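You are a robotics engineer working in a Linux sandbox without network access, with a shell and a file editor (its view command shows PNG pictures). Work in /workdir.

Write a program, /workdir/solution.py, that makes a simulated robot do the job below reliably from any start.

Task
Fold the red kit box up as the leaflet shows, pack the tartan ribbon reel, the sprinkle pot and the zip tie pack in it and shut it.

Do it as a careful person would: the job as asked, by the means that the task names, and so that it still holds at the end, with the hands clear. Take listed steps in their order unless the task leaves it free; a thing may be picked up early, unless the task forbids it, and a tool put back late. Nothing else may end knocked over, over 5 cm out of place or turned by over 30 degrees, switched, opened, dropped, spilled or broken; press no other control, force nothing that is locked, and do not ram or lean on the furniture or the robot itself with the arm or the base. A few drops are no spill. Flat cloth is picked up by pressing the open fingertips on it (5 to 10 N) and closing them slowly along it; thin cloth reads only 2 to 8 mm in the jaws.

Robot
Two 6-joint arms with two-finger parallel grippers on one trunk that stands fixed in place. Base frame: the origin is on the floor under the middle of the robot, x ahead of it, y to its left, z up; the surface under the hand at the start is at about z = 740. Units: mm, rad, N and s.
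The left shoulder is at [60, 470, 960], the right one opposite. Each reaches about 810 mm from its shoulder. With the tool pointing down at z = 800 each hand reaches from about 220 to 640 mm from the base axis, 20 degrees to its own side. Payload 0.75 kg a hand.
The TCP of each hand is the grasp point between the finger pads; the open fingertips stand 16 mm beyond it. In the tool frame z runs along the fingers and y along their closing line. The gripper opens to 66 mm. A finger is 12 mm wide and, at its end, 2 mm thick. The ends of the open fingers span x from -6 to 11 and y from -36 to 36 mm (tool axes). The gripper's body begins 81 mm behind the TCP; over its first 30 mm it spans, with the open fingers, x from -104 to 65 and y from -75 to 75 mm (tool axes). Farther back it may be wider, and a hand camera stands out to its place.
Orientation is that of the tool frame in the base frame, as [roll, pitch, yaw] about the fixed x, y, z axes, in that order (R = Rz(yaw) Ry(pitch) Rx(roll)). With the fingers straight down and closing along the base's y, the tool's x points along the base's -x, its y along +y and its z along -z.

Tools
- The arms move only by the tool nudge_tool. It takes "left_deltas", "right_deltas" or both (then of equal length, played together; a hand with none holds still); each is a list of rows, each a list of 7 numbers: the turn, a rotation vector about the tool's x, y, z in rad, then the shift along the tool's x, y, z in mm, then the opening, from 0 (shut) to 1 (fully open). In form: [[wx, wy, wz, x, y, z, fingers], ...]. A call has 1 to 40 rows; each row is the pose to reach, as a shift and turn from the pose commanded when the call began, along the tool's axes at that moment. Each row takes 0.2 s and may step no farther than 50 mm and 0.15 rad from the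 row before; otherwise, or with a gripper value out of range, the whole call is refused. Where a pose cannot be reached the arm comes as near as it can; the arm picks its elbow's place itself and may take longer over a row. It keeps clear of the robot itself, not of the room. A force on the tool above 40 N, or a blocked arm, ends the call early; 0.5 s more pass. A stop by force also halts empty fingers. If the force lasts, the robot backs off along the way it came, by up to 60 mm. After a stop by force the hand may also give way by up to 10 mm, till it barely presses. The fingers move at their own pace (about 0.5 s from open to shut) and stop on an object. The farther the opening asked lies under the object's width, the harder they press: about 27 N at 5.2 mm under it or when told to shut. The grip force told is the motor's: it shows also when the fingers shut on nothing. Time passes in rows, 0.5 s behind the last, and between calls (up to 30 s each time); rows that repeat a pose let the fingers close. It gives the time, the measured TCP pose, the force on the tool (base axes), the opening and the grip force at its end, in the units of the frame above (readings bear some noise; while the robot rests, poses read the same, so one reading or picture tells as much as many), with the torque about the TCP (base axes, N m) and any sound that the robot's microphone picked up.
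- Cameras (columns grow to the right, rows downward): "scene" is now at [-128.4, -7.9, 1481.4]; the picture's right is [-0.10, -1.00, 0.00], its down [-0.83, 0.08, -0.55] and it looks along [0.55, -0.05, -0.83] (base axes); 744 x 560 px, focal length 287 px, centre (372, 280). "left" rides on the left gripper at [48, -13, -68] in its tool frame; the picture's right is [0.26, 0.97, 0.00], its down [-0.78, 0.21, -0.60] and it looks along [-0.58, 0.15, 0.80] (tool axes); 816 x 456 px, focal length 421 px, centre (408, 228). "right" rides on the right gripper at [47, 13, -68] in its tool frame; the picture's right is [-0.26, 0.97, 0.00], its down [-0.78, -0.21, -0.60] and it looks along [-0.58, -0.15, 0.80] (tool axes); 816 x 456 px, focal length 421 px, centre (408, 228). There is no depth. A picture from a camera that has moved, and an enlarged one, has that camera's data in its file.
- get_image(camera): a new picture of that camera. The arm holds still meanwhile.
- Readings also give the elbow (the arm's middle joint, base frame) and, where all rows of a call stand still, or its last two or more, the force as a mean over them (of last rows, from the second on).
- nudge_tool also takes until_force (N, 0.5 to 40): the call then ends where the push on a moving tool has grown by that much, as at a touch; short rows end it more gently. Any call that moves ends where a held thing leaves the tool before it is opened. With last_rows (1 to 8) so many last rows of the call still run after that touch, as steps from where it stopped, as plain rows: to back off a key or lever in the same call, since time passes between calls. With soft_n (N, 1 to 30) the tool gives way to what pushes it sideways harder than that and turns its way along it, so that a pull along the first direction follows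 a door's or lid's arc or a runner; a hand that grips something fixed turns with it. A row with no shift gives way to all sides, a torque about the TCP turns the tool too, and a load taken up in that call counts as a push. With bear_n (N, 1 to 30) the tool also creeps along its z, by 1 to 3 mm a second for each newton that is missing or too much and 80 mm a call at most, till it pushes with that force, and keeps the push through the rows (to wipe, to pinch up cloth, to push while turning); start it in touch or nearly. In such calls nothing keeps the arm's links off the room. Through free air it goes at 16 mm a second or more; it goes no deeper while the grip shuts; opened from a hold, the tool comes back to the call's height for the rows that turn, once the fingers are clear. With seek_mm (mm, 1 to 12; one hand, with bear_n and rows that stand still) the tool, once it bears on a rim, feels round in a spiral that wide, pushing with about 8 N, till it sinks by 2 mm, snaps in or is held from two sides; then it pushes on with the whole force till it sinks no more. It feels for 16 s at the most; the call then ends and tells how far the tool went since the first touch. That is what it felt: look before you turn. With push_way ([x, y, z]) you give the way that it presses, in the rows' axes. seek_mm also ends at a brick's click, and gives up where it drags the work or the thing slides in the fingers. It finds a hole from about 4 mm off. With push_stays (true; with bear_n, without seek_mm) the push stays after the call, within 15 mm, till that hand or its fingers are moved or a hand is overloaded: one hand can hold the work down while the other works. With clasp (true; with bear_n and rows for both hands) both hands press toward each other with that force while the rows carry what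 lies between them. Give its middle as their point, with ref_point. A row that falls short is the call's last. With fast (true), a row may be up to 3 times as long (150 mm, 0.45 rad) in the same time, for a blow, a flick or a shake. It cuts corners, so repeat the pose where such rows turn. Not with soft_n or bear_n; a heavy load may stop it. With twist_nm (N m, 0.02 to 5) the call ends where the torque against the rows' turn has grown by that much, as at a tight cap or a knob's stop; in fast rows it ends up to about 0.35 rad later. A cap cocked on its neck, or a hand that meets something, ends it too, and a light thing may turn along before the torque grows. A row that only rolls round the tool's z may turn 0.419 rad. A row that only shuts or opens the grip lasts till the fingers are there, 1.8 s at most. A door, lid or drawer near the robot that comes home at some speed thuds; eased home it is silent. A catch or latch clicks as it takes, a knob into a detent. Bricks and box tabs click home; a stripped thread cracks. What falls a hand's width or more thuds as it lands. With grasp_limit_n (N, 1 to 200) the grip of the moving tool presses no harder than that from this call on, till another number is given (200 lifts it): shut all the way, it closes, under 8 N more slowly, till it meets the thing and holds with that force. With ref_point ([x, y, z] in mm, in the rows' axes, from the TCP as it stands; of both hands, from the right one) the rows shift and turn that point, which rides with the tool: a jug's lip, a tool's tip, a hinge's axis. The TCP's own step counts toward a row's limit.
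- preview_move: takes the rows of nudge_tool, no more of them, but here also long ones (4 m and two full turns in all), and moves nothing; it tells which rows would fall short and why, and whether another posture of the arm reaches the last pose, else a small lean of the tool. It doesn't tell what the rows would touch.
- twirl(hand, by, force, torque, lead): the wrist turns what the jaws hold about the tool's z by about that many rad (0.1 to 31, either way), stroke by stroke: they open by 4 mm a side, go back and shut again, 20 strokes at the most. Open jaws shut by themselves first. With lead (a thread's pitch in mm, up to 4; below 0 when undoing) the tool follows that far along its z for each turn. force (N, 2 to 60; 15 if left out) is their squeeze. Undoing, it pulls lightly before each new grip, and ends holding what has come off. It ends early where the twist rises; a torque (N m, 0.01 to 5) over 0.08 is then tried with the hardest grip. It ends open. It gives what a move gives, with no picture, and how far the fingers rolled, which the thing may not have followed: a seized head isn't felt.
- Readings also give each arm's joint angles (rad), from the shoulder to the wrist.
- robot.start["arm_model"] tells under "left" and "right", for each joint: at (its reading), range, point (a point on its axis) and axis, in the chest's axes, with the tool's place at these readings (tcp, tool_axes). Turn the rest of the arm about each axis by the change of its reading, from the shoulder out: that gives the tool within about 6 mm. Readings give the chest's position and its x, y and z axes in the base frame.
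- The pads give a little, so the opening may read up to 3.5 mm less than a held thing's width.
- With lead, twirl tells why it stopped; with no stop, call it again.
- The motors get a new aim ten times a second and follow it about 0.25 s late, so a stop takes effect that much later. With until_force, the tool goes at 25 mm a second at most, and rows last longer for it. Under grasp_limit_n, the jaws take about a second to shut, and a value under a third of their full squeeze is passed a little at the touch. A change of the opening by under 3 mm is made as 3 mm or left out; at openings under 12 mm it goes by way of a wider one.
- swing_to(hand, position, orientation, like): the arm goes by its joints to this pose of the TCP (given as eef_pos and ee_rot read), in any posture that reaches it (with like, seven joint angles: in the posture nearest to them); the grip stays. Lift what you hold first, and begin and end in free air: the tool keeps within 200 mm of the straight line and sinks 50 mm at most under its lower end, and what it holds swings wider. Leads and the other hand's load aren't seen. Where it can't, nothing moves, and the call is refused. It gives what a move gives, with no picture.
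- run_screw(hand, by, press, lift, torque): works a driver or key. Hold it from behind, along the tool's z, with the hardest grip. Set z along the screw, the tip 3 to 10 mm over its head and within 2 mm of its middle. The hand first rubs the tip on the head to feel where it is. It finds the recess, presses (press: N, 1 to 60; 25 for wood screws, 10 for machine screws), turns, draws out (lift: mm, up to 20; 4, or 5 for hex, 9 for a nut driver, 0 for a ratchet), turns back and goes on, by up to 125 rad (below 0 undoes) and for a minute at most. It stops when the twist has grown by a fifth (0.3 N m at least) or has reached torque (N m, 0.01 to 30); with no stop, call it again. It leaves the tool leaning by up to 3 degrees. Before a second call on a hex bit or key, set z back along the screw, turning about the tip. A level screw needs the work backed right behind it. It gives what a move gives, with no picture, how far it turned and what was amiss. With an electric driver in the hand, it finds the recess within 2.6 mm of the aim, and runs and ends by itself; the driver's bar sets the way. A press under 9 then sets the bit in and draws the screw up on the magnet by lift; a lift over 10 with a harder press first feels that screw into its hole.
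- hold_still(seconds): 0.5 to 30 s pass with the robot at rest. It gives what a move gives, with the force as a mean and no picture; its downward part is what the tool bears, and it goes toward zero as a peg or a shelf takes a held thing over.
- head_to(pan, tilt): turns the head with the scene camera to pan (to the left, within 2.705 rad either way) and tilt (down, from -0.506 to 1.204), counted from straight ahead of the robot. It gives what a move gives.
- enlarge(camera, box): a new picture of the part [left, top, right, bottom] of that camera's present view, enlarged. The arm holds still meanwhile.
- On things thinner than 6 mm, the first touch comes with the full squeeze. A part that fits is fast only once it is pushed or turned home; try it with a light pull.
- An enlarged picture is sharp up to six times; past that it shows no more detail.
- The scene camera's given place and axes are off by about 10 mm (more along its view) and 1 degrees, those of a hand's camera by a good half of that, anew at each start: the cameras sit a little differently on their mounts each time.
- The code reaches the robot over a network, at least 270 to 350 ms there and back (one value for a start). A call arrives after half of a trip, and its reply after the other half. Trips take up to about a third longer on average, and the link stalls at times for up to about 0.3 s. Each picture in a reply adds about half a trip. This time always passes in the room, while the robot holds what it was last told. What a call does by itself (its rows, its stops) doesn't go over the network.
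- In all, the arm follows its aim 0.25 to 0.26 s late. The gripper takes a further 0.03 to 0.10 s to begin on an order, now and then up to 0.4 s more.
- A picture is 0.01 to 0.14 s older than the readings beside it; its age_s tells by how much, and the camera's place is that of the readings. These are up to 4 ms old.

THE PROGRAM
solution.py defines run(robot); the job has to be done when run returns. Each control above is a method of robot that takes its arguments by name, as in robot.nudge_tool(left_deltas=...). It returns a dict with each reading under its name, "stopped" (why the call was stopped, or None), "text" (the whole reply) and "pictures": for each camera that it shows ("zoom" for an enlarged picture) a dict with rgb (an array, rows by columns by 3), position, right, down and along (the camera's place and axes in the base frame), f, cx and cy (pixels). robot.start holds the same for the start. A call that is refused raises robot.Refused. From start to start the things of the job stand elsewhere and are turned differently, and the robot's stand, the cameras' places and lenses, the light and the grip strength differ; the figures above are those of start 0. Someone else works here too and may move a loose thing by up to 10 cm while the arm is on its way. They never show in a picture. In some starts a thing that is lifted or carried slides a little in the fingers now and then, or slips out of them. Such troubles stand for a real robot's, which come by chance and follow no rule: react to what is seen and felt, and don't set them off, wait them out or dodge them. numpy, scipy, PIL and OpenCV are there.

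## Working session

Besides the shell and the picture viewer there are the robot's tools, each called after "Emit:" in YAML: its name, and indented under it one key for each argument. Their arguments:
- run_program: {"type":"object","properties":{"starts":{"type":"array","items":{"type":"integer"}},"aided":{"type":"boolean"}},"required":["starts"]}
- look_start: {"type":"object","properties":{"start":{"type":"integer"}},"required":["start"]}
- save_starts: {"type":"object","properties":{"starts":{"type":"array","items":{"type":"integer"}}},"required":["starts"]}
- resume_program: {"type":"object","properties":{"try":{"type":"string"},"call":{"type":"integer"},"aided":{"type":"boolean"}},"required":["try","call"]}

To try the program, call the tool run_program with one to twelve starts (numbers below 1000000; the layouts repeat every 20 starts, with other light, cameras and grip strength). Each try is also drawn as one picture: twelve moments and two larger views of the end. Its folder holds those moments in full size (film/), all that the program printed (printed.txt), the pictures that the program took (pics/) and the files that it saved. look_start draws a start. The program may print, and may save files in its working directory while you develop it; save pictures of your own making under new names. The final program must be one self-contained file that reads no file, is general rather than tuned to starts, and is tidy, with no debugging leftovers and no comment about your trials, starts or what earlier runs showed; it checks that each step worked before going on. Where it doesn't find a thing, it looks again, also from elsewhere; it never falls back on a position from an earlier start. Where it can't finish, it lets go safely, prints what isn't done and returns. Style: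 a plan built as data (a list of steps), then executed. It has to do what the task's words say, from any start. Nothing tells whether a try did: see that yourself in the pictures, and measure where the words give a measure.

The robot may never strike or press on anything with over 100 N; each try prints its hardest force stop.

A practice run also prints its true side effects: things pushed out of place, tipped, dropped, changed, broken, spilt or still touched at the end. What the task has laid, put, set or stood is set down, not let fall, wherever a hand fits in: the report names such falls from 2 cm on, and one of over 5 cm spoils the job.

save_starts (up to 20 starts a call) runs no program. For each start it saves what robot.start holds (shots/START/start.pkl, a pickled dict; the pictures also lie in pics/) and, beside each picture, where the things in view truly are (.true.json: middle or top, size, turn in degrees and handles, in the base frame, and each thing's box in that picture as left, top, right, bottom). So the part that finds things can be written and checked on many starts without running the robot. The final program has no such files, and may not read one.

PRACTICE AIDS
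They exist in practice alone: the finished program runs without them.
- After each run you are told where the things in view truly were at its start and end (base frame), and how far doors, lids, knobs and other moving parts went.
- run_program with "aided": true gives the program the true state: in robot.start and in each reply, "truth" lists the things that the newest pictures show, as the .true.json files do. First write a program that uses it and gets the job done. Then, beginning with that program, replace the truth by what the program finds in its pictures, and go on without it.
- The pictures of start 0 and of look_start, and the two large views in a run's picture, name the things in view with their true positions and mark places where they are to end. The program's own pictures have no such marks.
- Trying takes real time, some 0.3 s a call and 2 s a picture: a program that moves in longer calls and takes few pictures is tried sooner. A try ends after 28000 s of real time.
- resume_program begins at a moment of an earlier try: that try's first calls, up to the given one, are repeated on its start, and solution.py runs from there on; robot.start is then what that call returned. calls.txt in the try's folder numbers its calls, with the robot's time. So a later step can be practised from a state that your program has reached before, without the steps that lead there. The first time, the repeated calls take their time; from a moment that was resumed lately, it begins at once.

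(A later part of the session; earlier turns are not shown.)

```bash
cd /workdir && cat src/h_calib.py src/i_walls.py
```

```text
# ---------------------------------------------------------------------------- calibration

Sighting = namedtuple('Sighting', 'view points pixels normals')
LOOSE = np.array([.03, .03, .06, 25, 25, 15])


def misfit(sighting, camera):
    view, points, pixels, normals = sighting
    return ((view.project(camera, points) - pixels) * normals).sum(1)


def finger_outline(view, mount, gap):
    """Points on the fingers' outline as their hand's camera sees it, and the way out of it."""
    points, normals = [], []
    for side in (1, -1):
        corners = np.array([(x, side * (gap / 2 + y), TIP_Z - d) for d in (0, 38)
                            for x in (TIP_X[0] - .365 * d, TIP_X[1] + .194 * d)
                            for y in (.103 * d - .19, 1.56 + .459 * d)])
        pixels = view.project(mount, corners)
        hull = cv2.convexHull(np.float32(pixels), returnPoints=False)[:, 0]
        for a, b in zip(hull, np.roll(hull, -1)):
            n = int(min(norm(pixels[b] - pixels[a]) / 3, 25)) * (min(a, b) < 4)
            normal = unit((pixels[b] - pixels[a])[::-1] * (1, -1))
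            points += [corners[a] + (corners[b] - corners[a]) * (k + .5) / n for k in range(n)]
            normals += [normal * np.sign(normal @ (pixels[a] - pixels.mean(0)))] * n
    return np.array(points), np.array(normals)


def finger_sighting(view, light, mount, gap, reach):
    points, normals = finger_outline(view, mount, gap)
    pixels = view.project(mount, points)
    across = sample(light, pixels[:, None]
                    + np.arange(-reach - 4, reach + 4.5)[:, None] * normals[:, None])
    good = (across[:, :-6] < 75) & (across[:, 6:] > across[:, :-6] + 30)
    offset, found = peaks(across[:, 4:-2] - across[:, 2:-4], good, 4 * reach)
    found &= view.inside(pixels, reach)
    pixels = pixels + offset[:, None] * normals
    return Sighting(view, points[found], pixels[found], normals[found])


def fit_mount(arm, groups):
    """Finds how the camera truly sits on its hand, from groups of (view, opening).

    In the mean of the views with one opening, the dark fingers stand out from all else.
    """
    view = groups[0][0][0]
    means = [(np.mean([v.rgb.max(2) for v, _ in group], 0), np.mean([gap for _, gap in group]))
             for group in groups]
    shifts, merit = np.array(list(product(np.arange(-24, 25, 2.0), repeat=3))), 0
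    for light, gap in means:
        points, normals = finger_outline(view, arm.told_mount, gap)
        pixels = view.project(arm.told_mount, points - shifts[:, None] @ arm.told_mount[:3, :3].T)
        inner, outer = (np.clip(sample(light, pixels + d * normals), 55, 100) for d in (-7, 7))
        merit += (outer - inner).mean(1)
    x, spread = np.r_[NOTHING, shifts[np.argmax(merit)]], np.repeat((.012, 8), 3)
    for reach in (14, 6, 3):
        seen = [finger_sighting(view, light, arm.told_mount @ twist(x), gap, reach)
                for light, gap in means]

        def errors(x):
            return np.concatenate([misfit(s, arm.told_mount @ twist(x)) for s in seen] + [x / spread])
        x = least_squares(errors, x, x_scale=spread, loss='cauchy', f_scale=reach / 4).x
    arm.mount = arm.told_mount @ twist(x)


def fit_arms(job, sightings, rough):
    """Finds the blank's place and the arms' joint offsets from (hand, joints, sighting)."""
    spread = np.r_[15, 15, 1.7, np.tile([.02] * 6 + [.005, .005, .001, 2, 2, 1], 2)]

    def unpack(x):
        box = on_table(*(x[:3] + (rough[0, 3], rough[1, 3], heading(rough))))
        return box, {hand: (y[:6], twist(y[6:])) for hand, y in zip(SIGN, x[3:].reshape(2, 12))}

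    def errors(x):
        box, arms = unpack(x)
        return np.concatenate([
            misfit(s, inv(box) @ fk(hand, q + arms[hand][0]) @ arms[hand][1] @ job.arms[hand].mount)
            * np.sqrt(12 / len(s.points)) for hand, q, s in sightings] + [0.7 * x / spread])

    solution = least_squares(errors, 0 * spread, x_scale=spread, loss='soft_l1')
    job.box, arms = unpack(solution.x)
    for hand, arm in job.arms.items():
        arm.offsets, arm.tool = arms[hand]
    return np.sqrt((solution.fun ** 2).sum() / 12 / len(sightings))


def vantage_points(job, hand, count=8):
    """Varied poses from which the hand's camera sees much of the blank's outline."""
    random, room = np.random.default_rng(job.attempt), Room(job, job.box, least=35)
    outline, found = box_points(job.box, FLAT)[OUTLINE[3]], []
    for _ in range(6000):
        R = turn(UP, random.uniform(0, 360)) @ turn(X, random.uniform(0, 35))
        R = R @ turn(UP, random.uniform(0, 360)) @ DOWN
        T = pose(R, random.uniform((-130, -200, 70), (130, 200, 170)))
        seen = apply(inv(job.box @ T @ job.arms[hand].mount), outline)
        u, v = (seen[:, :2] / np.maximum(seen[:, 2:], 1)).T
        shown = (np.abs(u) < .95) & (v > -.53) & (v < np.where(np.abs(u) < .3, .53, -.28))
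        choice = shown.sum() > 28 and room.rate(Choice(0, hand, [Key(T, FULL_GAP)], None))
        if choice and choice.cost < 2.5 and margin(ik(hand, job.box @ shifted(T, 70 * UP))) > 0.2:
            found.append((job.box @ T, ik(hand, job.box @ T)))
            if len(found) == 60:
                break
    if len(found) < count:
        raise Stuck(f'the {hand} hand cannot look at the blank')
    known, chosen = np.eye(6) * 1e-3, []
    for _ in range(count):
        gains = [J.T @ J for J in (jacobian(hand, q) * np.repeat((1, .1), 3)[:, None]
                                   for _, q in found)]
        best = int(np.argmax([np.linalg.slogdet(known + gain)[1] for gain in gains]))
        known += gains[best]
        chosen.append(found.pop(best))
    return [T for T, _ in sorted(chosen, key=lambda pair: pair[1][5])]


def find_blank(job):
    """Finds the flat blank, turning the head if need be; gives its view and the camera over it."""
    pan, tilt = job.reply['head pan, tilt']
    for turned in (None, (0, 0.95), (0.5, 0.95), (-0.5, 0.95), (pan, tilt)):
        if turned:
            job.call('head_to', pan=float(turned[0]), tilt=float(turned[1]))
        for B in search(job.overview(), FLAT, (400, -100), range(0, 360, 5)):
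            view = job.zoom(box_points(B, FLAT), 12)
            fit = view.refine(inv(B) @ view.camera, FLAT, LOOSE, 0, (40, 24, 12, 6, 3, 3))
            if fit.share > 0.7:
                B = view.camera @ inv(fit.camera)
                job.box = on_table(B[0, 3], B[1, 3], heading(B))
                return view, fit.camera
    raise Stuck('the flat blank is not to be seen')


def set_scene_camera(job, view, over_box):
    """Corrects the scene camera so that it sees the blank where that is known to be."""
    correction = inv(view.camera) @ job.box @ over_box
    job.scene_mount = job.scene_mount @ correction
    job.scene.camera, view.camera = job.scene.camera @ correction, view.camera @ correction


def survey(job):
    """Finds the things around the box that hands and box have to keep clear of."""
    view = job.overview()
    job.things = {'platform': PLATFORM, **dict(enumerate(red_heaps(view, job.box)))}
    for name, shape, xs, ys, least in (('leaflet', LEAFLET, (430, 780), (-480, 230), 0.45),
                                       ('tray', TRAY, (260, 660), (-80, 480), 0.6)):
        spans = np.arange(*xs, 7.0), np.arange(*ys, 7.0), np.arange(-30, 31, 3.0)
        block, merit = spot_shape(view, shape, spans, (6, 3, 3))
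        if merit > least:
            job.things[name] = block
    spot_items(job, ITEMS, job.things['tray'].pose[:2, 3] if 'tray' in job.things else (420, 200))


def sight_blank(job, hand, joints, view, reaches):
    """The blank's outline in a hand camera's view, as a list of one sighting or none."""
    arm = job.arms[hand]
    camera = inv(job.box) @ fk(hand, joints + arm.offsets) @ arm.tool @ arm.mount
    fit = view.refine(camera, FLAT, 2 * LOOSE, 0, reaches)
    edges = view.match(view.edges(fit.camera, FLAT), 3)
    found = Sighting(view, edges.point, edges.pixel, edges.normal)
    return [(hand, joints, found)] * int(fit.share > 0.75)


def calibrate(job):
    """Finds the blank, and from its outline the errors of both arms and all three cameras."""
    for hand in SIGN:
        job.swing(hand, PARKED[hand])
    view, over_box = find_blank(job)
    set_scene_camera(job, view, over_box)
    survey(job)
    rough, shots, sightings = job.box, [], []
    for hand in ('right', 'left'):
        fingers = []
        for k, T in enumerate(vantage_points(job, hand)):
            go(job, hand, T, 40 if k % 2 else FULL_GAP)
            job.wait(0.6)
            shots.append((hand, job.joints(hand), job.hand_view(hand)))
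            fingers.append((shots[-1][2], job.reading(hand, 'opening')))
        park(job, hand)
        fit_mount(job.arms[hand], (fingers[::2], fingers[1::2]))
    for shot in shots:
        sightings += sight_blank(job, *shot, (70, 45, 25, 12, 6, 4))
        if len(sightings) > 1:
            fit_arms(job, sightings, rough)
    sightings = sum((sight_blank(job, *shot, (16, 8, 4)) for shot in shots), [])
    if min(sum(seen[0] == hand for seen in sightings) for hand in SIGN) < 6:
        raise Stuck('a hand camera saw too little of it')
    error = fit_arms(job, sightings, rough)
    if max(norm(arm.tool[:3, 3]) for arm in job.arms.values()) > 6:
        raise Stuck('what the hand cameras saw does not fit together')
    set_scene_camera(job, view, over_box)
    before = job.box
    job.look()
    if count_steps(before, job.box, 2.5, 0.012) > 1 or error > 2.5:
        raise Moved('the blank did not lie still')
    job.calibrated = True
    survey(job)
# ---------------------------------------------------------------------------- sides and ears
# A flat panel offers nothing to grip. One finger's inner face is pressed against its edge
# and lifts it by friction; the crease keeps enough of that bend for the tip to get under.

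OVERBEND = {'side': (156, 168), 'ear': (147, 156), 'wing': (160, 170), 'flap': (105, 125)}


def overbend(job, name):
    """How far to bend a crease so that it springs back to its angle; farther with each try."""
    first, most = OVERBEND[name.split()[-1]]
    return min(first + 5 * job.attempt, most)


def scooper(u, lean, flip, tilt=4.5):
    """Makes keys for the finger whose inner face pushes an edge that points along u."""
    R = frame(-u * tan(tilt) - cross(UP, u) * tan(lean) - UP, flip * u)

    def make(p, push=NOTHING, step=6, gap=62, rest=0):
        touch = (low_corner(R), flip * gap / 2, TIP_Z)
        return key(R, (p[0], p[1], max(p[2], -1)), touch, gap, push, step, rest)
    return make


def arc(u, angle):
    return cos(angle) * u + sin(angle) * UP


def crack_keys(make, hinge, u, length, force):
    """Lifts a flat panel by the friction at its edge."""
    edge = hinge + length * u - 2.5 * UP
    keys = [make(edge + 7 * u + 32 * UP), make(edge + 7 * u, -3 * UP, 5, rest=1),
            make(edge, -force / 2 * u - 3 * UP, 2), make(edge, -force * u - 2 * UP, 2)]
    for a, step in ((75 / length, 0.5), (300 / length, 2.3),
                    *product((7, 13, 19, 25, 32), [length / 22])):
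        out, normal = arc(u, a), arc(u, a + 90)
        push = min(1, a / 13) * 230 / length * normal - force * (1 - a / 120) * out
        keys.append(make(hinge + length * out - 2.3 * normal, push, step))
    return keys


def behind(F, edge, u, depth, tilt=4.5):
    """Where a fingertip bears a panel (pose F, lying along u when flat), and its way to push."""
    out, normal = F[:3, :3] @ u, F[:3, 2]
    if out @ u < sin(tilt + 1):
        return apply(F, edge) - depth * out, normal
    return apply(F, edge) - depth * arc(u, 89 - tilt), arc(u, 184.5 - tilt)


def side_strokes(side, y, later, lean, flip, now=0, top=156, force=18):
    """The strokes that crack a side's crease, leave its edge, bend it over and come back."""
    u, name = SIGN[side] * X, f'{side} side'
    make, edge = scooper(u, SIGN[side] * lean, flip), 146.6 * u + later * Y

    def at(a):
        return behind(place(name, {name: a}), edge, u, 11)

    crack = crack_keys(make, 96.4 * u + y * Y + CARD / 2 * UP, u, 50.2, force)
    leave = [crack[-1]._replace(push=crack[-1].push / 4), crack[0]._replace(step=8)]
    if now < 25:
        over = [make(edge + 7 * u + 30 * UP), make(edge + 7 * u - UP, -2 * UP, 5, rest=1),
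                make(edge - UP, -8 * u - UP, 3)]
    else:
        over = [make(at(now)[0] + 10 * u + z * UP, gap=44) for z in (36, 0)]
    for a, push in ((20, 9), (30, 8), (45, 7), (60, 6), (75, 6), (90, 6), (105, 7), (120, 8),
                    (135, 8), (top, 9)):
        point, way = at(a)
        over += [make(point, push * way, 5, 62 - a / 6)] * int(a > now)
    back = [make(point, step=10, gap=40) for point in
            (at(125)[0], at(100)[0], at(78)[0], 116 * u + later * Y + 66 * UP)]
    return crack, leave, over, back


def fold_side(job, side):
    name, ys = f'{side} side', (-80, -40, 0, 40, 80)
    now, top = job.angles[name], overbend(job, name)
    tags = [(hand, (y, np.clip(y + on * SIGN[hand], -85, 85), lean * SIGN[hand], flip))
            for hand, y, on, lean, flip in product(SIGN, ys, (0, 45), (0, 4, 8), (1, -1))]
    work = [Choice((tag[2] / 3) ** 2 + abs(tag[1] - tag[0]) / 60, hand,
                   sum(side_strokes(side, *tag, now, top)[2 * int(now > 3):], []), tag)
            for hand, tag in tags]
    spots = list(product((-45 * SIGN[side], -10 * SIGN[side]), (-120, *ys), [21]))
    planner = with_holder(job, work, family(name), SIGN, spots,
                          lambda tag, spot: ((tag[0] - spot[1]) / 20) ** 2, least=2)
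    work, hold = arrange(job, (385 + 15 * SIGN[side], -90), planner, {name: 90})
    hold_down(job, hold)
    for force in (18, 20, 22, 24) * int(now <= 3):
        crack, leave = side_strokes(side, *work.tag, force=force)[:2]
        reach(job, work.hand, crack)
        stroke(job, work.hand, crack[1:], braced=True)
        borne = job.reading(work.hand, 'grasp_force') > 0.8
        stroke(job, work.hand, leave, braced=True)
        job.look()
        if borne:
            break
    over, back = side_strokes(side, *work.tag, now, top)[2:]
    reach(job, work.hand, over)
    stroke(job, work.hand, over[1:], braced=True)
    settle(job, work.hand)
    job.wait(12)
    stroke(job, work.hand, back, braced=True)
    job.angles.update(zip(family(name), (90, -30, -30)))


def ear_keys(side, end, toward, first, last, flip, now, top):
    """Pushes an ear round, low down, while the tool leans toward a side and turns along."""
    s, e = SIGN[side], 1 if end == 'back' else -1

    def way(a):
        return np.array([-s * sin(a), e * cos(a), 0])

    def at(a, z, step=7, rest=0):
        yaw = np.interp(a, (10, 120), (first, last))
        askew, normal = max(a, 0) - yaw, way(max(a, 0) + 90)
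        clear = 0.14 + (0.38 if flip * s * e * askew > 0 else 0.23) * abs(sin(askew))
        R = frame(toward + normal * max(0, clear - toward @ normal) - UP, -flip * way(yaw + 90))
        point = (s * 96.4, e * 98.3, z + 12) + 42 * way(a) - 3 * way(a + 90)
        return key(R, point, tip(58, flip), 58, step=step, rest=rest)

    keys = [at(now - 20, 56), at(now - 20, 5)]
    keys += [at(a, np.interp(a, (50, top), (5, -3))) for a in np.linspace(now, top, 10)]
    return keys + [at(top, -4, rest=20), at(120, -6), at(95, -8), at(66, -8), at(66, 56, 12)]


def fold_ear(job, side, end):
    name, s, e = f'{side} {end} ear', SIGN[side], 1 if end == 'back' else -1

    def work(B):
        for hand, first, last, lean, flip in product(SIGN, (0, 20), (60, 75, 88), (0, 20, 35),
                                                     (1, -1)):
            a = bearing(B, hand, (96 * s, 98 * e))
            keys = ear_keys(side, end, -tan(lean) * np.array([cos(a), sin(a), 0]), first, last,
                            flip, job.angles[name], overbend(job, name))
            yield Choice(abs(last - 75) / 30 + (lean / 25) ** 2, hand, keys, None)

    levers = {(x, y): np.hypot(x - 96 * s, y - 98 * e)
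              for x, y in product((-50, 0, 50), (-130, -55, 0, 55))}
    spots = [(*spot, max(7, lever / 10 - 12)) for spot, lever in levers.items() if lever > 110]
    planner = with_holder(job, work, (name, f'{side} side'), SIGN, spots)
    work, hold = arrange(job, (370, -90), planner, ease=3)
    hold_down(job, hold)
    reach(job, work.hand, work.keys)
    stroke(job, work.hand, work.keys[1:])


# ---------------------------------------------------------------------------- the rolled front wall

FRONT = ROLL + ('right front ear', 'left front ear')
BASE_SPOTS = list(product((0, 20, 45), (30, 65), [15]))


def rolled(angles):
    return place('inner wall', dict(zip(ROLL, angles)))


def front_keys(x, lean, flip, tilt):
    """Gets under the inner wall's edge and pushes the front panels up, tilting on the way."""
    end = 210.5 if 35 < abs(x) < 71 else 207.5

    def at(angles, depth, force, step):
        tilted = np.interp(sum(angles), (19, 74), (4.5, tilt))
        point, way = behind(rolled(angles), (x, -end, 0), -Y, depth + end - 207.5, tilted)
        return scooper(-Y, lean, flip, tilted)(point, force * way + min(force, 1.5) * UP, step)

    make = scooper(-Y, lean, flip)
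    keys = [make((x, -end - 9, 40)), make((x, -end - 9, -1), -3 * UP, 6, rest=1),
            make((x, -end, -1), 8 * Y - 2 * UP, 2)]
    keys += [at(*stage) for stage in (
        ((3, 1, 1), 1, 9, 2), ((10, 5, 4), 2, 9, 4), ((22, 14, 8), 4, 7, 6), ((40, 24, 10), 8, 5, 7),
        ((56, 30, 10), 12, 4, 7), ((68, 36, 10), 14, 4, 7),
        ((45, 26, 6), 14, 0, 12), ((26, 20, 2), 14, 0, 12), ((12, 14, 0), 14, 0, 12))]
    return keys + [make((x, -end - 12, 50), step=12)]


def front_is_up(job):
    return job.angles['front wall'] + job.angles['wall top'] > 20


def raise_front(job):
    work = [Choice((lean / 4) ** 2 + (x / 60) ** 2 + tilt / 30, 'left',
                   front_keys(x, lean, flip, tilt), x)
            for x, lean, flip, tilt in product((-20, 0, 20, 53), (0, 4, 8), (1, -1), (4.5, 22, 38))]
    planner = with_holder(job, work, FRONT, ['right'], BASE_SPOTS,
                          lambda x, spot: ((x - spot[0]) / 20) ** 2)
    work, hold = arrange(job, (360, -90), planner)
    hold_down(job, hold)
    for _ in range(3):
        reach(job, 'left', work.keys)
        stroke(job, 'left', work.keys[1:], braced=True)
        job.look({'front wall': (0, 45), 'wall top': (0, 24)})
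        if front_is_up(job):
            break


def jaws(outer, inner, tilt, flip, push=NOTHING, step=5):
    """The key with the fingertips at two points and the tool tilted about the line between."""
    y = unit(np.subtract(inner, outer))
    R = turn(y, tilt) @ frame(y * y[2] - UP, flip * y)
    return key(R, np.add(outer, inner) / 2, tip(), norm(np.subtract(inner, outer)), push, step)


def tuck_keys(x, tilt, flip, sprung):
    """One finger stands the front wall up; the other rolls the inner wall over and down.

    It first presses close behind the wall top, so that this crease is bent before the next.
    """
    def astride(inner, lean, gap, push=NOTHING, step=6):
        return jaws(inner - gap * arc(Y, lean), inner, tilt, flip, push, step)

    stages = [((25, 30, 0), 30, 38, 30, 2), ((45, 38, 0), 32, 45, 54, 2),
              ((65, 42, 2), 36, 45, 54, 2), ((83, 46, 4), 36, 45, 54, 2),
              ((87, 56, 8), 26, 38, 42, 4), ((88, 72, 10), 17, 30, 33, 8),
              ((88, 90, 14), 14, 22, 30, 12), ((87, 90, 28), 24, 14, 38, 7),
              ((86, 88, 44), 32, 5, 38, 6)]
    if sprung:
        keys, stages = [astride(np.array([x, -104, z]), 40, 62) for z in (120, 78)], stages[3:]
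    else:
        keys = [astride(np.array([x, *p]), 24, 0.5, step=9) for p in ((-205, 80), (-200, 34))]
    for angles, down, lean, gap, force in stages:
        F = rolled(angles)
        keys.append(astride(apply(F, (x, -159.5 - down, 0)), lean, gap, force * unit(F[:3, 2] - UP)))
    for y, z, force in ((-68, 22, 4), (-68, 3, 2), (-80, 3, 0), (-92, 3, 0)):
        keys.append(jaws((x, -105, z + 2), (x, y, z), tilt, flip, -force * UP, 4))
    return keys + [keys[-1]._replace(gap=0, rest=5)]


def roll_is_down(job):
    return job.angles['front wall'] > 82 and job.angles['wall top'] > 60


def roll_down(job, keys):
    """Rolls the inner wall down, pinches it home and eases off so that its tabs can sink."""
    reach(job, 'left', keys)
    stroke(job, 'left', keys[1:])
    pinch = keys[-1]
    for squeeze in (5, 3, 2):
        stroke(job, 'left', [pinch._replace(rest=9)], grasp_limit_n=squeeze)
    stroke(job, 'left', [pinch._replace(gap=60, rest=4)])
    stroke(job, 'left', [lifted(pinch._replace(gap=60), 72)], grasp_limit_n=200)
    job.angles.update(zip(ROLL, (90, 82, 98)))
    job.look()


def click_home(job, hold):
    """Presses on the wall top, harder and harder, until the tabs have clicked."""
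    work = [Choice((lean / 10) ** 2 + (x / 40) ** 2, 'left',
                   press_keys(leaning(lean, -90, flip), (x, -96.5), 30, 14, 54), None)
            for x, lean, flip in product((0, 30), (0, 12, 24), (1, -1))]
    work = best_pair(Room(job, job.box, FRONT).rank(work), [hold])[1]
    if work is None:
        raise Stuck('the hand finds no posture for pressing the tabs')
    reach(job, 'left', work.keys)
    stroke(job, 'left', work.keys[1:2])
    before = job.clicks
    for force in (14, 20, 26):
        if job.clicks < before + 2:
            stroke(job, 'left', [work.keys[2]._replace(push=-force * UP, rest=3)])
    let_go(job, 'left')


def tuck_front(job):
    sprung = sum(job.angles[name] for name in ROLL) > 100
    work = [Choice((x / 20) ** 2 + (tilt / 12) ** 2, 'left', tuck_keys(x, tilt, flip, sprung), x)
            for x, tilt, flip in product((0, 20), (0, 12, -12, 22, -22), (1, -1))]
    work, hold = arrange(job, (360, -90), with_holder(job, work, FRONT, ['right'], BASE_SPOTS))
    hold_down(job, hold)
    if not roll_is_down(job):
        roll_down(job, work.keys)
    click_home(job, hold)
```

```bash
cd /workdir && cat src/j_lid.py src/k_items.py src/z_run.py
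```

```text
# ---------------------------------------------------------------------------- the lid

LID = BACK + WINGS
FRONT_SPOTS = list(product((0, 30), (-40, -60), [19]))
LID_HOME = (380, -90)


def hinged(name, *angles):
    return place(name, dict(zip(BACK, angles)))


def flap_edge(job, x=0):
    return apply(place('flap', job.angles), (x, 389, 0))


def lift_keys(x, lean, flip):
    """Lifts the flat lid by the flap's edge, so that it stays a little off the table."""
    make, hinge = scooper(Y, lean, flip), np.array([x, 152.7, CARD / 2])
    return crack_keys(make, hinge, Y, 236.3, 12) + [
        make(hinge + 236 * arc(Y, 23), -2 * arc(Y, 30), 9), make(hinge + 260 * arc(Y, 18), step=9)]


def lift_lid(job):
    work = [Choice((lean / 4) ** 2 + (x / 60) ** 2, 'right', lift_keys(x, lean, flip), x)
            for x, lean, flip in product((0, -30, 30), (0, 4, -4), (1, -1))]
    planner = with_holder(job, work, LID, ['left'], FRONT_SPOTS,
                          lambda x, spot: ((x - spot[0]) / 20) ** 2)
    work, hold = arrange(job, LID_HOME, planner, ease=0.5)
    hold_down(job, hold)
    reach(job, 'right', work.keys)
    stroke(job, 'right', work.keys[1:], braced=True)


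def raise_keys(edge, lean, flip):
    """Gets under the flap's edge and pushes lid and back wall up, and past upright."""
    make = scooper(Y, lean, flip, 35)
    pointing = make(NOTHING).T[:3, 2]

    def at(angle, depth=45, step=11):
        F = hinged('flap', min(angle, 90), max(angle - 90, 0))
        way = pointing if angle < 55 else -F[:3, 1]
        return make(apply(F, (edge[0], 389, 0)) + depth * way, step=step)

    low = np.array([edge[0], edge[1], max(edge[2] - 25, -1)])
    first = np.degrees(np.arcsin(min(1, (edge[2] + 40) / 287)))
    keys = [make(low + (0, 22, 50)), make(low + 22 * Y, -2 * UP, rest=1),
            make(low - 18 * Y, -2 * UP)] + [at(angle) for angle in np.linspace(first, 120, 11)]
    keys += [keys[-1]._replace(rest=15)] + [at(a, step=16) for a in np.linspace(120, 45, 7)[1:]]
    return keys + [at(45, -25, 16)]


def raise_back(job):
    work = [Choice((lean / 15) ** 2 + (x / 60) ** 2, 'right',
                   raise_keys(flap_edge(job, x), lean, flip), None)
            for x, lean, flip in product((0, -30, 30), (0, 12, -12), (1, -1))]
    work_on_lid(job, work, ease=1.5)


def work_on_lid(job, work, ease=5):
    """Makes the best of the right hand's strokes while the left holds the box down."""
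    work, hold = arrange(job, LID_HOME, with_holder(job, work, LID, ['left'], FRONT_SPOTS), ease=ease)
    hold_down(job, hold)
    reach(job, 'right', work.keys)
    stroke(job, 'right', work.keys[1:])


def pinch_keys(at, now, top, dwell):
    """Pinches a panel, bends it to top and lets go where it comes to rest.

    at(angle) gives the tool's pose for each angle of the panel's crease.
    """
    start, end = Key(at(now), 44, step=7), Key(at(0.63 * top - 7), 24, rest=2)
    keys = [drawn_back(start, 50), start, start._replace(gap=0, rest=3)]
    keys += [Key(at(a), 0, step=9) for a in np.linspace(now, top, 11)[1:]]
    keys += [keys[-1]._replace(rest=dwell)]
    keys += [Key(at(a), 0, step=8) for a in np.linspace(top, 0.63 * top - 7, 5)[1:]]
    return keys + [end, drawn_back(end, 50)]


def fold_wing(job, side):
    name, s = f'{side} wing', SIGN[side]

    def at(flip, tilt, angle):
        way = (-s * tan(np.interp(angle, (40, 140), (10, tilt))), -1, 0)
        grip = key(frame(way, flip * UP), (s * 121, 308, CARD / 2), tip(), 0)
        return place(name, {**job.angles, name: angle}) @ grip.T

    work_on_lid(job, [
        Choice(abs(tilt - 30) / 5, 'right',
               pinch_keys(partial(at, flip, tilt), job.angles[name], overbend(job, name), 70), None)
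        for flip, tilt in product((1, -1), (30, 24, 36))])


def fold_flap(job):
    top = overbend(job, 'flap')

    def at(x, flip, low, angle):
        share = np.interp(angle, (20, top), (1, low))
        grip = key(frame(-Y, flip * UP), (x, 366, CARD / 2), tip(), 0)
        return hinged('flap', *(share * job.angles[name] for name in BACK[:2]), angle) @ grip.T

    work_on_lid(job, [
        Choice(3 * (1 - low) + abs(x) / 40, 'right',
               pinch_keys(partial(at, x, flip, low), job.angles['flap'], top, 0), None)
        for x, flip, low in product((0, -30, 30), (1, -1), (1, 0.8, 0.6, 0.4))])


def camera_up(lean, toward):
    R = leaning(lean, toward, 1)
    return R if R[2, 0] > 0 else leaning(lean, toward, -1)


def lower_keys(job, R):
    """Pushes the lid from behind until it is ajar, and then down; the last three do that."""
    def at(wall, lid, along, force=0, step=9, off=0):
        F = hinged('lid', wall, lid)
        return key(R, apply(F, (0, 152.7 + along, -3 - off)), tip(), 0, force * F[:3, 2], step)

    now = np.array([job.angles[name] for name in BACK[:2]])
    keys = [at(*now, 172, off=30), at(*now, 172, off=10)]
    keys += [at(*angles, 172) for angles in np.linspace(now, np.maximum(now, (68, 32)), 5)[1:]]
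    keys += [at(76, max(32, now[1]), 120, 1), at(86, max(32, now[1]), 65, 2)]
    keys += [at(90, max(lid, now[1]), 60, 3, step) for lid, step in ((36, 5), (45, 3), (55, 3),
                                                                     (63, 3), (72, 3))]
    return keys + [at(90, lid, 60, force, 2) for lid, force in ((72, 8), (78, 9), (86, 12))]


def flap_keys(job, R):
    """Comes down in front of the flap, pushes it in over the inner wall and comes off it."""
    def at(angle, offset, push=NOTHING, step=9):
        return key(R, apply(hinged('flap', 90, 72, angle), (0, 389, 0)) + offset, tip(), 40, push, step)

    now = job.angles['flap']
    before = [at(now, (0, -22, -8)), at(now, (0, -6, -12))]
    before.insert(0, lifted(before[0], 78 - before[0].T[2, 3], 9))
    push = [at(angle, -12 * UP, 7 * Y, 4) for angle in np.linspace(now + 5, 85, 3)]
    push.append(key(R, (0, -88, 58), tip(), 40, 6 * Y, 4))
    return before, push, [key(R, (0, *point), tip(), 40) for point in ((-104, 62), (-110, 85))]


def shut_lid(job):
    """The right hand brings the lid down while the left guides the flap in behind the front."""
    pushers = [Choice(abs(lean - 48) / 10 + abs(toward - 90) / 30, 'right',
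                      lower_keys(job, camera_up(lean, toward)), None)
               for lean, toward in product((40, 48, 55), (90, 70, 50))]
    guides = [Choice(abs(lean - 40) / 10 + abs(toward + 90) / 20, 'left',
                     press_keys(camera_up(lean, toward), (0, -98.5), 40, 15, 54.5), toward)
              for lean, toward in product((32, 40, 48), (-90, -80, -100))]
    pusher, guide = arrange(job, LID_HOME, lambda B: best_pair(
        Room(job, B, LID).rank(pushers), Room(job, B, FRONT).rank(guides)), ease=5)
    hold_down(job, guide)
    reach(job, 'right', pusher.keys)
    stroke(job, 'right', pusher.keys[1:-3])
    job.angles.update({'back wall': 90, 'lid': 72})
    job.look({'lid': (50, 84)})
    if job.angles['lid'] < 62:
        raise Stuck('the lid catches on something')
    R = camera_up(30, guide.tag)
    before, push, out = flap_keys(job, R)
    k = present(job, 'left')
    stroke(job, 'left', [lifted(k, 0), lifted(k, 6), *before])
    strokes(job, {'left': push, 'right': pusher.keys[-3:-2]})
    stroke(job, 'right', pusher.keys[-2:])
    press = press_keys(R, (0, -78), 40, 20, 54.5)
    stroke(job, 'left', [*out, lifted(press[0], 10), *press[1:]])
    job.angles.update(zip(BACK, (90, 92, 86)))
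    let_go(job, 'right', 'left')
    park(job, *SIGN)
    job.wait(3)
# ---------------------------------------------------------------------------- packing
# job.items has the loose items in the base frame, job.packed those in the box in its frame.

SLOTS = {'tartan ribbon reel': (-32, 24), 'sprinkle pot': (-36, -40), 'zip tie pack': (41, 0)}
INSIDE = Block(np.eye(4), (-86, -76, -10), (86, 97, 50))
SQUEEZE, CARRY_HEIGHT = 9, 72


def is_round(name):
    return ITEMS[name].block.high[0] == ITEMS[name].block.high[1]


def footprint(name, T):
    return apply(T, circle(ITEMS[name].block.high[0], 0)[0] if is_round(name)
                 else ITEMS[name].marks[0].rim)


def overhang(name, T):
    """How far an item at T in the box frame stands out of the room that the shut lid leaves."""
    return block_distance(footprint(name, T), INSIDE.low, INSIDE.high).max()


def note_item(job, name, block):
    job.items.pop(name, None)
    job.packed.pop(name, None)
    within = block._replace(pose=inv(job.box) @ block.pose)
    if roll_is_down(job) and overhang(name, within.pose) < 2:
        job.packed[name] = within
    else:
        job.items[name] = block


def spot_items(job, names, near, view=None, span=150):
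    """Looks for items around a place, by default with the scene camera; gives those found."""
    corners = np.array(list(product(*np.add.outer(near, (-span, span)), [TABLE])))
    view, found = view or job.zoom(corners, 8), []
    for name in names:
        spans = [*np.add.outer(near, np.arange(-span, span, 3.5)),
                 [0] if is_round(name) else np.arange(0, 180, 8)]
        block, merit = spot_shape(view, ITEMS[name], spans, (3, 2, 1.5))
        if merit > 0.8:
            note_item(job, name, block)
            found.append(name)
    return found


def find_item(job, name):
    """Finds an item where it last was, or else anywhere on the table, also from a hand."""
    park(job, *SIGN)
    measure(job, {})
    places = [job.items[name].pose[:2, 3]] if name in job.items else []
    places += [job.box[:2, 3], *product((330, 580), (330, 80, -170, -420))]
    if any(spot_items(job, [name], near) for near in places):
        return
    for x, y in places:
        hand = 'left' if y > -100 else 'right'
        R = leaning(25, bearing(np.eye(4), hand, (x, y)), 1)
        try:
            go(job, hand, pose(R, (x, y, TABLE) - 170 * R[:, 2]), FULL_GAP)
        except Stuck:
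            continue
        found = spot_items(job, [name], (x, y), job.hand_view(hand))
        park(job, hand)
        if found:
            return
    raise Stuck(f'the {name} is not to be seen')


def grasp_key(name, T, lean, flip, play):
    """The open hand around an item at T, leaning back along the item's x."""
    _, half, height = ITEMS[name].block.high
    k = key(leaning(lean, 0, flip), (height / 2 + 4) * UP, tip() - 9 * UP,
            min(2 * half + play, FULL_GAP), step=5)
    return k._replace(T=T @ k.T)


def viewing(k):
    """The key from which the hand's camera sees the item of a grasp key from the side."""
    return Key(shifted(k.T, k.T[:3, :3] @ (25, 0, -65)), FULL_GAP)


def detour(name, slot):
    return norm(slot[:2, 3] - SLOTS[name]) / 12 + abs(heading(slot) + 90) / 20


def free_slots(job, name):
    """Places in the box where the item has room, the ones nearest its own slot first."""
    slots = [pose(turn(UP, yaw), (*np.add(SLOTS[name], shift), CARD))
             for shift in product(range(-96, 97, 8), repeat=2)
             for yaw in ([-90] if is_round(name) else [-90, -70, -45, 0, -135])]
    return sorted((T for T in slots if overhang(name, T) < 0 and all(
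        block_distance(apply(inv(block.pose), footprint(name, T)), block.low, block.high).min() > 5
        for block in job.packed.values())), key=partial(detour, name))


def pack_planner(job, name):
    """A planner for picking an item up and setting it down in the box, level all the way."""
    slots = free_slots(job, name)
    slots = slots[:5] + (slots[3 + job.attempt::len(slots) // 20 + 1] if job.attempt > 1 else [])

    def turned(B, T, swings):
        if not is_round(name):
            return [T, T @ pose(turn(UP, 180), NOTHING)]
        return [pose(turn(UP, bearing(B, 'left', T[:2, 3]) + s), T[:3, 3]) for s in swings]

    def planner(B):
        room, best = Room(job, B, (name, 'tray'), 3), (np.inf, None, None)
        for lean, flip in ((0, 1), (0, -1), (14, -1), (26, -1), (36, -1)):
            picks = room.rank([
                Choice((lean / 25) ** 2, 'left', [viewing(k), k], None)
                for T in turned(B, inv(B) @ job.items[name].pose, (0, -30, 30, -60, 60))
                for k in [grasp_key(name, T, lean, flip, 22)]], 3)
            drops = room.rank([
                Choice(detour(name, slot), 'left', [lifted(k, CARRY_HEIGHT), k], slot)
                for slot in slots * bool(picks) for T in turned(B, slot, (0, -25, 25))
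                for k in [grasp_key(name, T, lean, flip, 10)]], 3)
            for pick, drop in product(picks, drops):
                way = line(lifted(pick.keys[1], CARRY_HEIGHT).T, drop.keys[0].T, 30, 0.2)
                keys = [pick.keys[1]._replace(T=T) for T in way]
                carry = room.rate(Choice(pick.cost + drop.cost, 'left', keys, None))
                if carry and carry.cost < best[0]:
                    best = (carry.cost, pick, drop)
        return best
    return planner


def aim_at_item(job, name, k):
    """Corrects a grasp key by what the hand's camera sees from above the item."""
    job.wait(0.6)
    old = job.items[name].pose
    spans = [*np.add.outer(old[:2, 3], np.arange(-18, 19, 2.0)),
             heading(old) + (np.zeros(1) if is_round(name) else np.arange(-12, 13, 3.0))]
    block, merit = spot_shape(job.hand_view('left'), ITEMS[name], spans, (2.5, 1.5, 1))
    if merit < 0.55 or norm(block.pose[:2, 3] - old[:2, 3]) > 15:
        raise Moved(f'the {name} has moved')
    job.items[name] = block
    return k._replace(T=inv(job.box) @ block.pose @ inv(old) @ job.box @ k.T)


def in_hand(job, name):
    return abs(job.reading('left', 'opening') + 2 - 2 * ITEMS[name].block.high[1]) < 6


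def set_down(job, k):
    """Carries the held item over to where the key has it, sets it down and lets go."""
    closed, here = k._replace(gap=0), present(job, 'left')
    over = [lifted(c, k.T[2, 3] + CARRY_HEIGHT - c.T[2, 3], step)
            for c, step in ((here, 8), (closed, 12))]
    stroke(job, 'left', over, carrying=True)
    job.check_box()
    stroke(job, 'left', [lifted(closed, 10, 8), closed._replace(push=-3 * UP, step=3, rest=2)],
           carrying=True)
    stroke(job, 'left', [k._replace(rest=3), lifted(k, CARRY_HEIGHT)], grasp_limit_n=200)


def pack(job, name):
    if name not in job.items:
        return
    pick, drop = arrange(job, (335, -70), pack_planner(job, name), ease=8 if job.packed else 1.5)
    park(job, 'right')
    reach(job, 'left', pick.keys)
    grasp = aim_at_item(job, name, pick.keys[1])
    stroke(job, 'left', [drawn_back(grasp, 50, 8), drawn_back(grasp, 30, 8), grasp])
    if shortfall(job, 'left')[2] < -7:
        raise Stuck('a finger has come down on it')
    settle(job, 'left')
    stroke(job, 'left', [grasp._replace(gap=0, rest=8)], grasp_limit_n=SQUEEZE)
    if not in_hand(job, name):
        raise Stuck('it is not in the fingers')
    origin = job.box @ grasp.T
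    try:
        set_down(job, drop.keys[1])
    except Stuck:
        if in_hand(job, name) and job.arms['left'].gap == 0:
            set_down(job, grasp._replace(T=inv(job.box) @ origin))
        raise
    job.items[name] = job.items[name]._replace(pose=job.box @ drop.tag)
# ---------------------------------------------------------------------------- the plan
# A step says what it is to do, how, how to look at what came of it, and when it is done.

Step = namedtuple('Step', 'text act look done')
TRIES = 5


def creases(guesses):
    return partial(measure, guesses=guesses)


def folding(name, act, low, high, least, others={}):
    return Step(f'fold the {name}', act, creases({name: (low, high), **others}),
                lambda job: job.angles[name] >= least)


def packing(name):
    return Step(f'pack the {name}', partial(pack, name=name), partial(find_item, name=name),
                lambda job: name in job.packed)


def make_plan(job):
    """The steps in the leaflet's order; first comes the side for which the blank lies better."""
    sides = ('right', 'left') if job.box[0, 3] > 385 else ('left', 'right')
    return [
        *(folding(f'{side} side', partial(fold_side, side=side), 0, 112, 88,
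                  dict.fromkeys(family(f'{side} side')[1:], (-70, 10))) for side in sides),
        *(folding(f'{side} {end} ear', partial(fold_ear, side=side, end=end), -60, 110, 78,
                  {f'{side} side': (70, 104)}) for side in sides[::-1] for end in ('back', 'front')),
        Step('raise the front wall', raise_front,
             creases({'front wall': (0, 45), 'wall top': (0, 24)}), front_is_up),
        Step('tuck the inner wall in', tuck_front,
             creases({'front wall': (0, 96), 'wall top': (0, 96), 'inner wall': (0, 112)}),
             lambda job: job.clicks > 1 and roll_is_down(job)),
        Step('lift the lid off the table', lift_lid, creases({'lid': (0, 12), 'back wall': (0, 12)}),
             lambda job: flap_edge(job)[2] > 8),
        Step('raise the back wall', raise_back, creases({'back wall': (0, 50), 'lid': (0, 40)}),
             lambda job: job.angles['back wall'] + job.angles['lid'] > 35),
        *(folding(f'{side} wing', partial(fold_wing, side=side), 0, 110, 87.5,
                  {'lid': (-10, 30), 'flap': (-30, 10)}) for side in ('right', 'left')),
        folding('flap', fold_flap, -30, 85, 40, {'lid': (-10, 30)}),
        *map(packing, ITEMS),
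        Step('shut the lid', shut_lid, creases({'lid': (20, 98), 'back wall': (25, 95)}),
             lambda job: job.angles['lid'] > 85 and job.angles['back wall'] > 84)]


PREPARATION = [Step('find the blank', calibrate, lambda job: None, lambda job: job.calibrated)]


def attempt(job, step):
    """Makes one try at a step and looks at what came of it; says whether that could be seen."""
    try:
        try:
            step.act(job)
        except Moved:
            let_go(job, *SIGN)
        except Stuck as trouble:
            print(f'Trying to {step.text}: {trouble}.')
            back_off(job)
        step.look(job)
        return True
    except Stuck as trouble:
        print(f'After trying to {step.text}: {trouble}.')
        return False


def execute(job, steps):
    """Carries the steps out in their order; gives those that are left undone."""
    for k, step in enumerate(steps):
        seen, job.attempt = True, 0
        while not (seen and step.done(job)):
            if job.attempt == TRIES:
                return steps[k:]
            seen = attempt(job, step)
            job.attempt += 1
    return []


def run(robot):
    job = Job(robot)
    undone = execute(job, PREPARATION) or execute(job, make_plan(job))
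    if undone:
        try:
            back_off(job)
        except Stuck as trouble:
            print(f'Parking the hands: {trouble}.')
        print('Not done: ' + '; '.join(step.text for step in undone)
              + ('.' if job.calibrated else '; and so all of the job.'))
```

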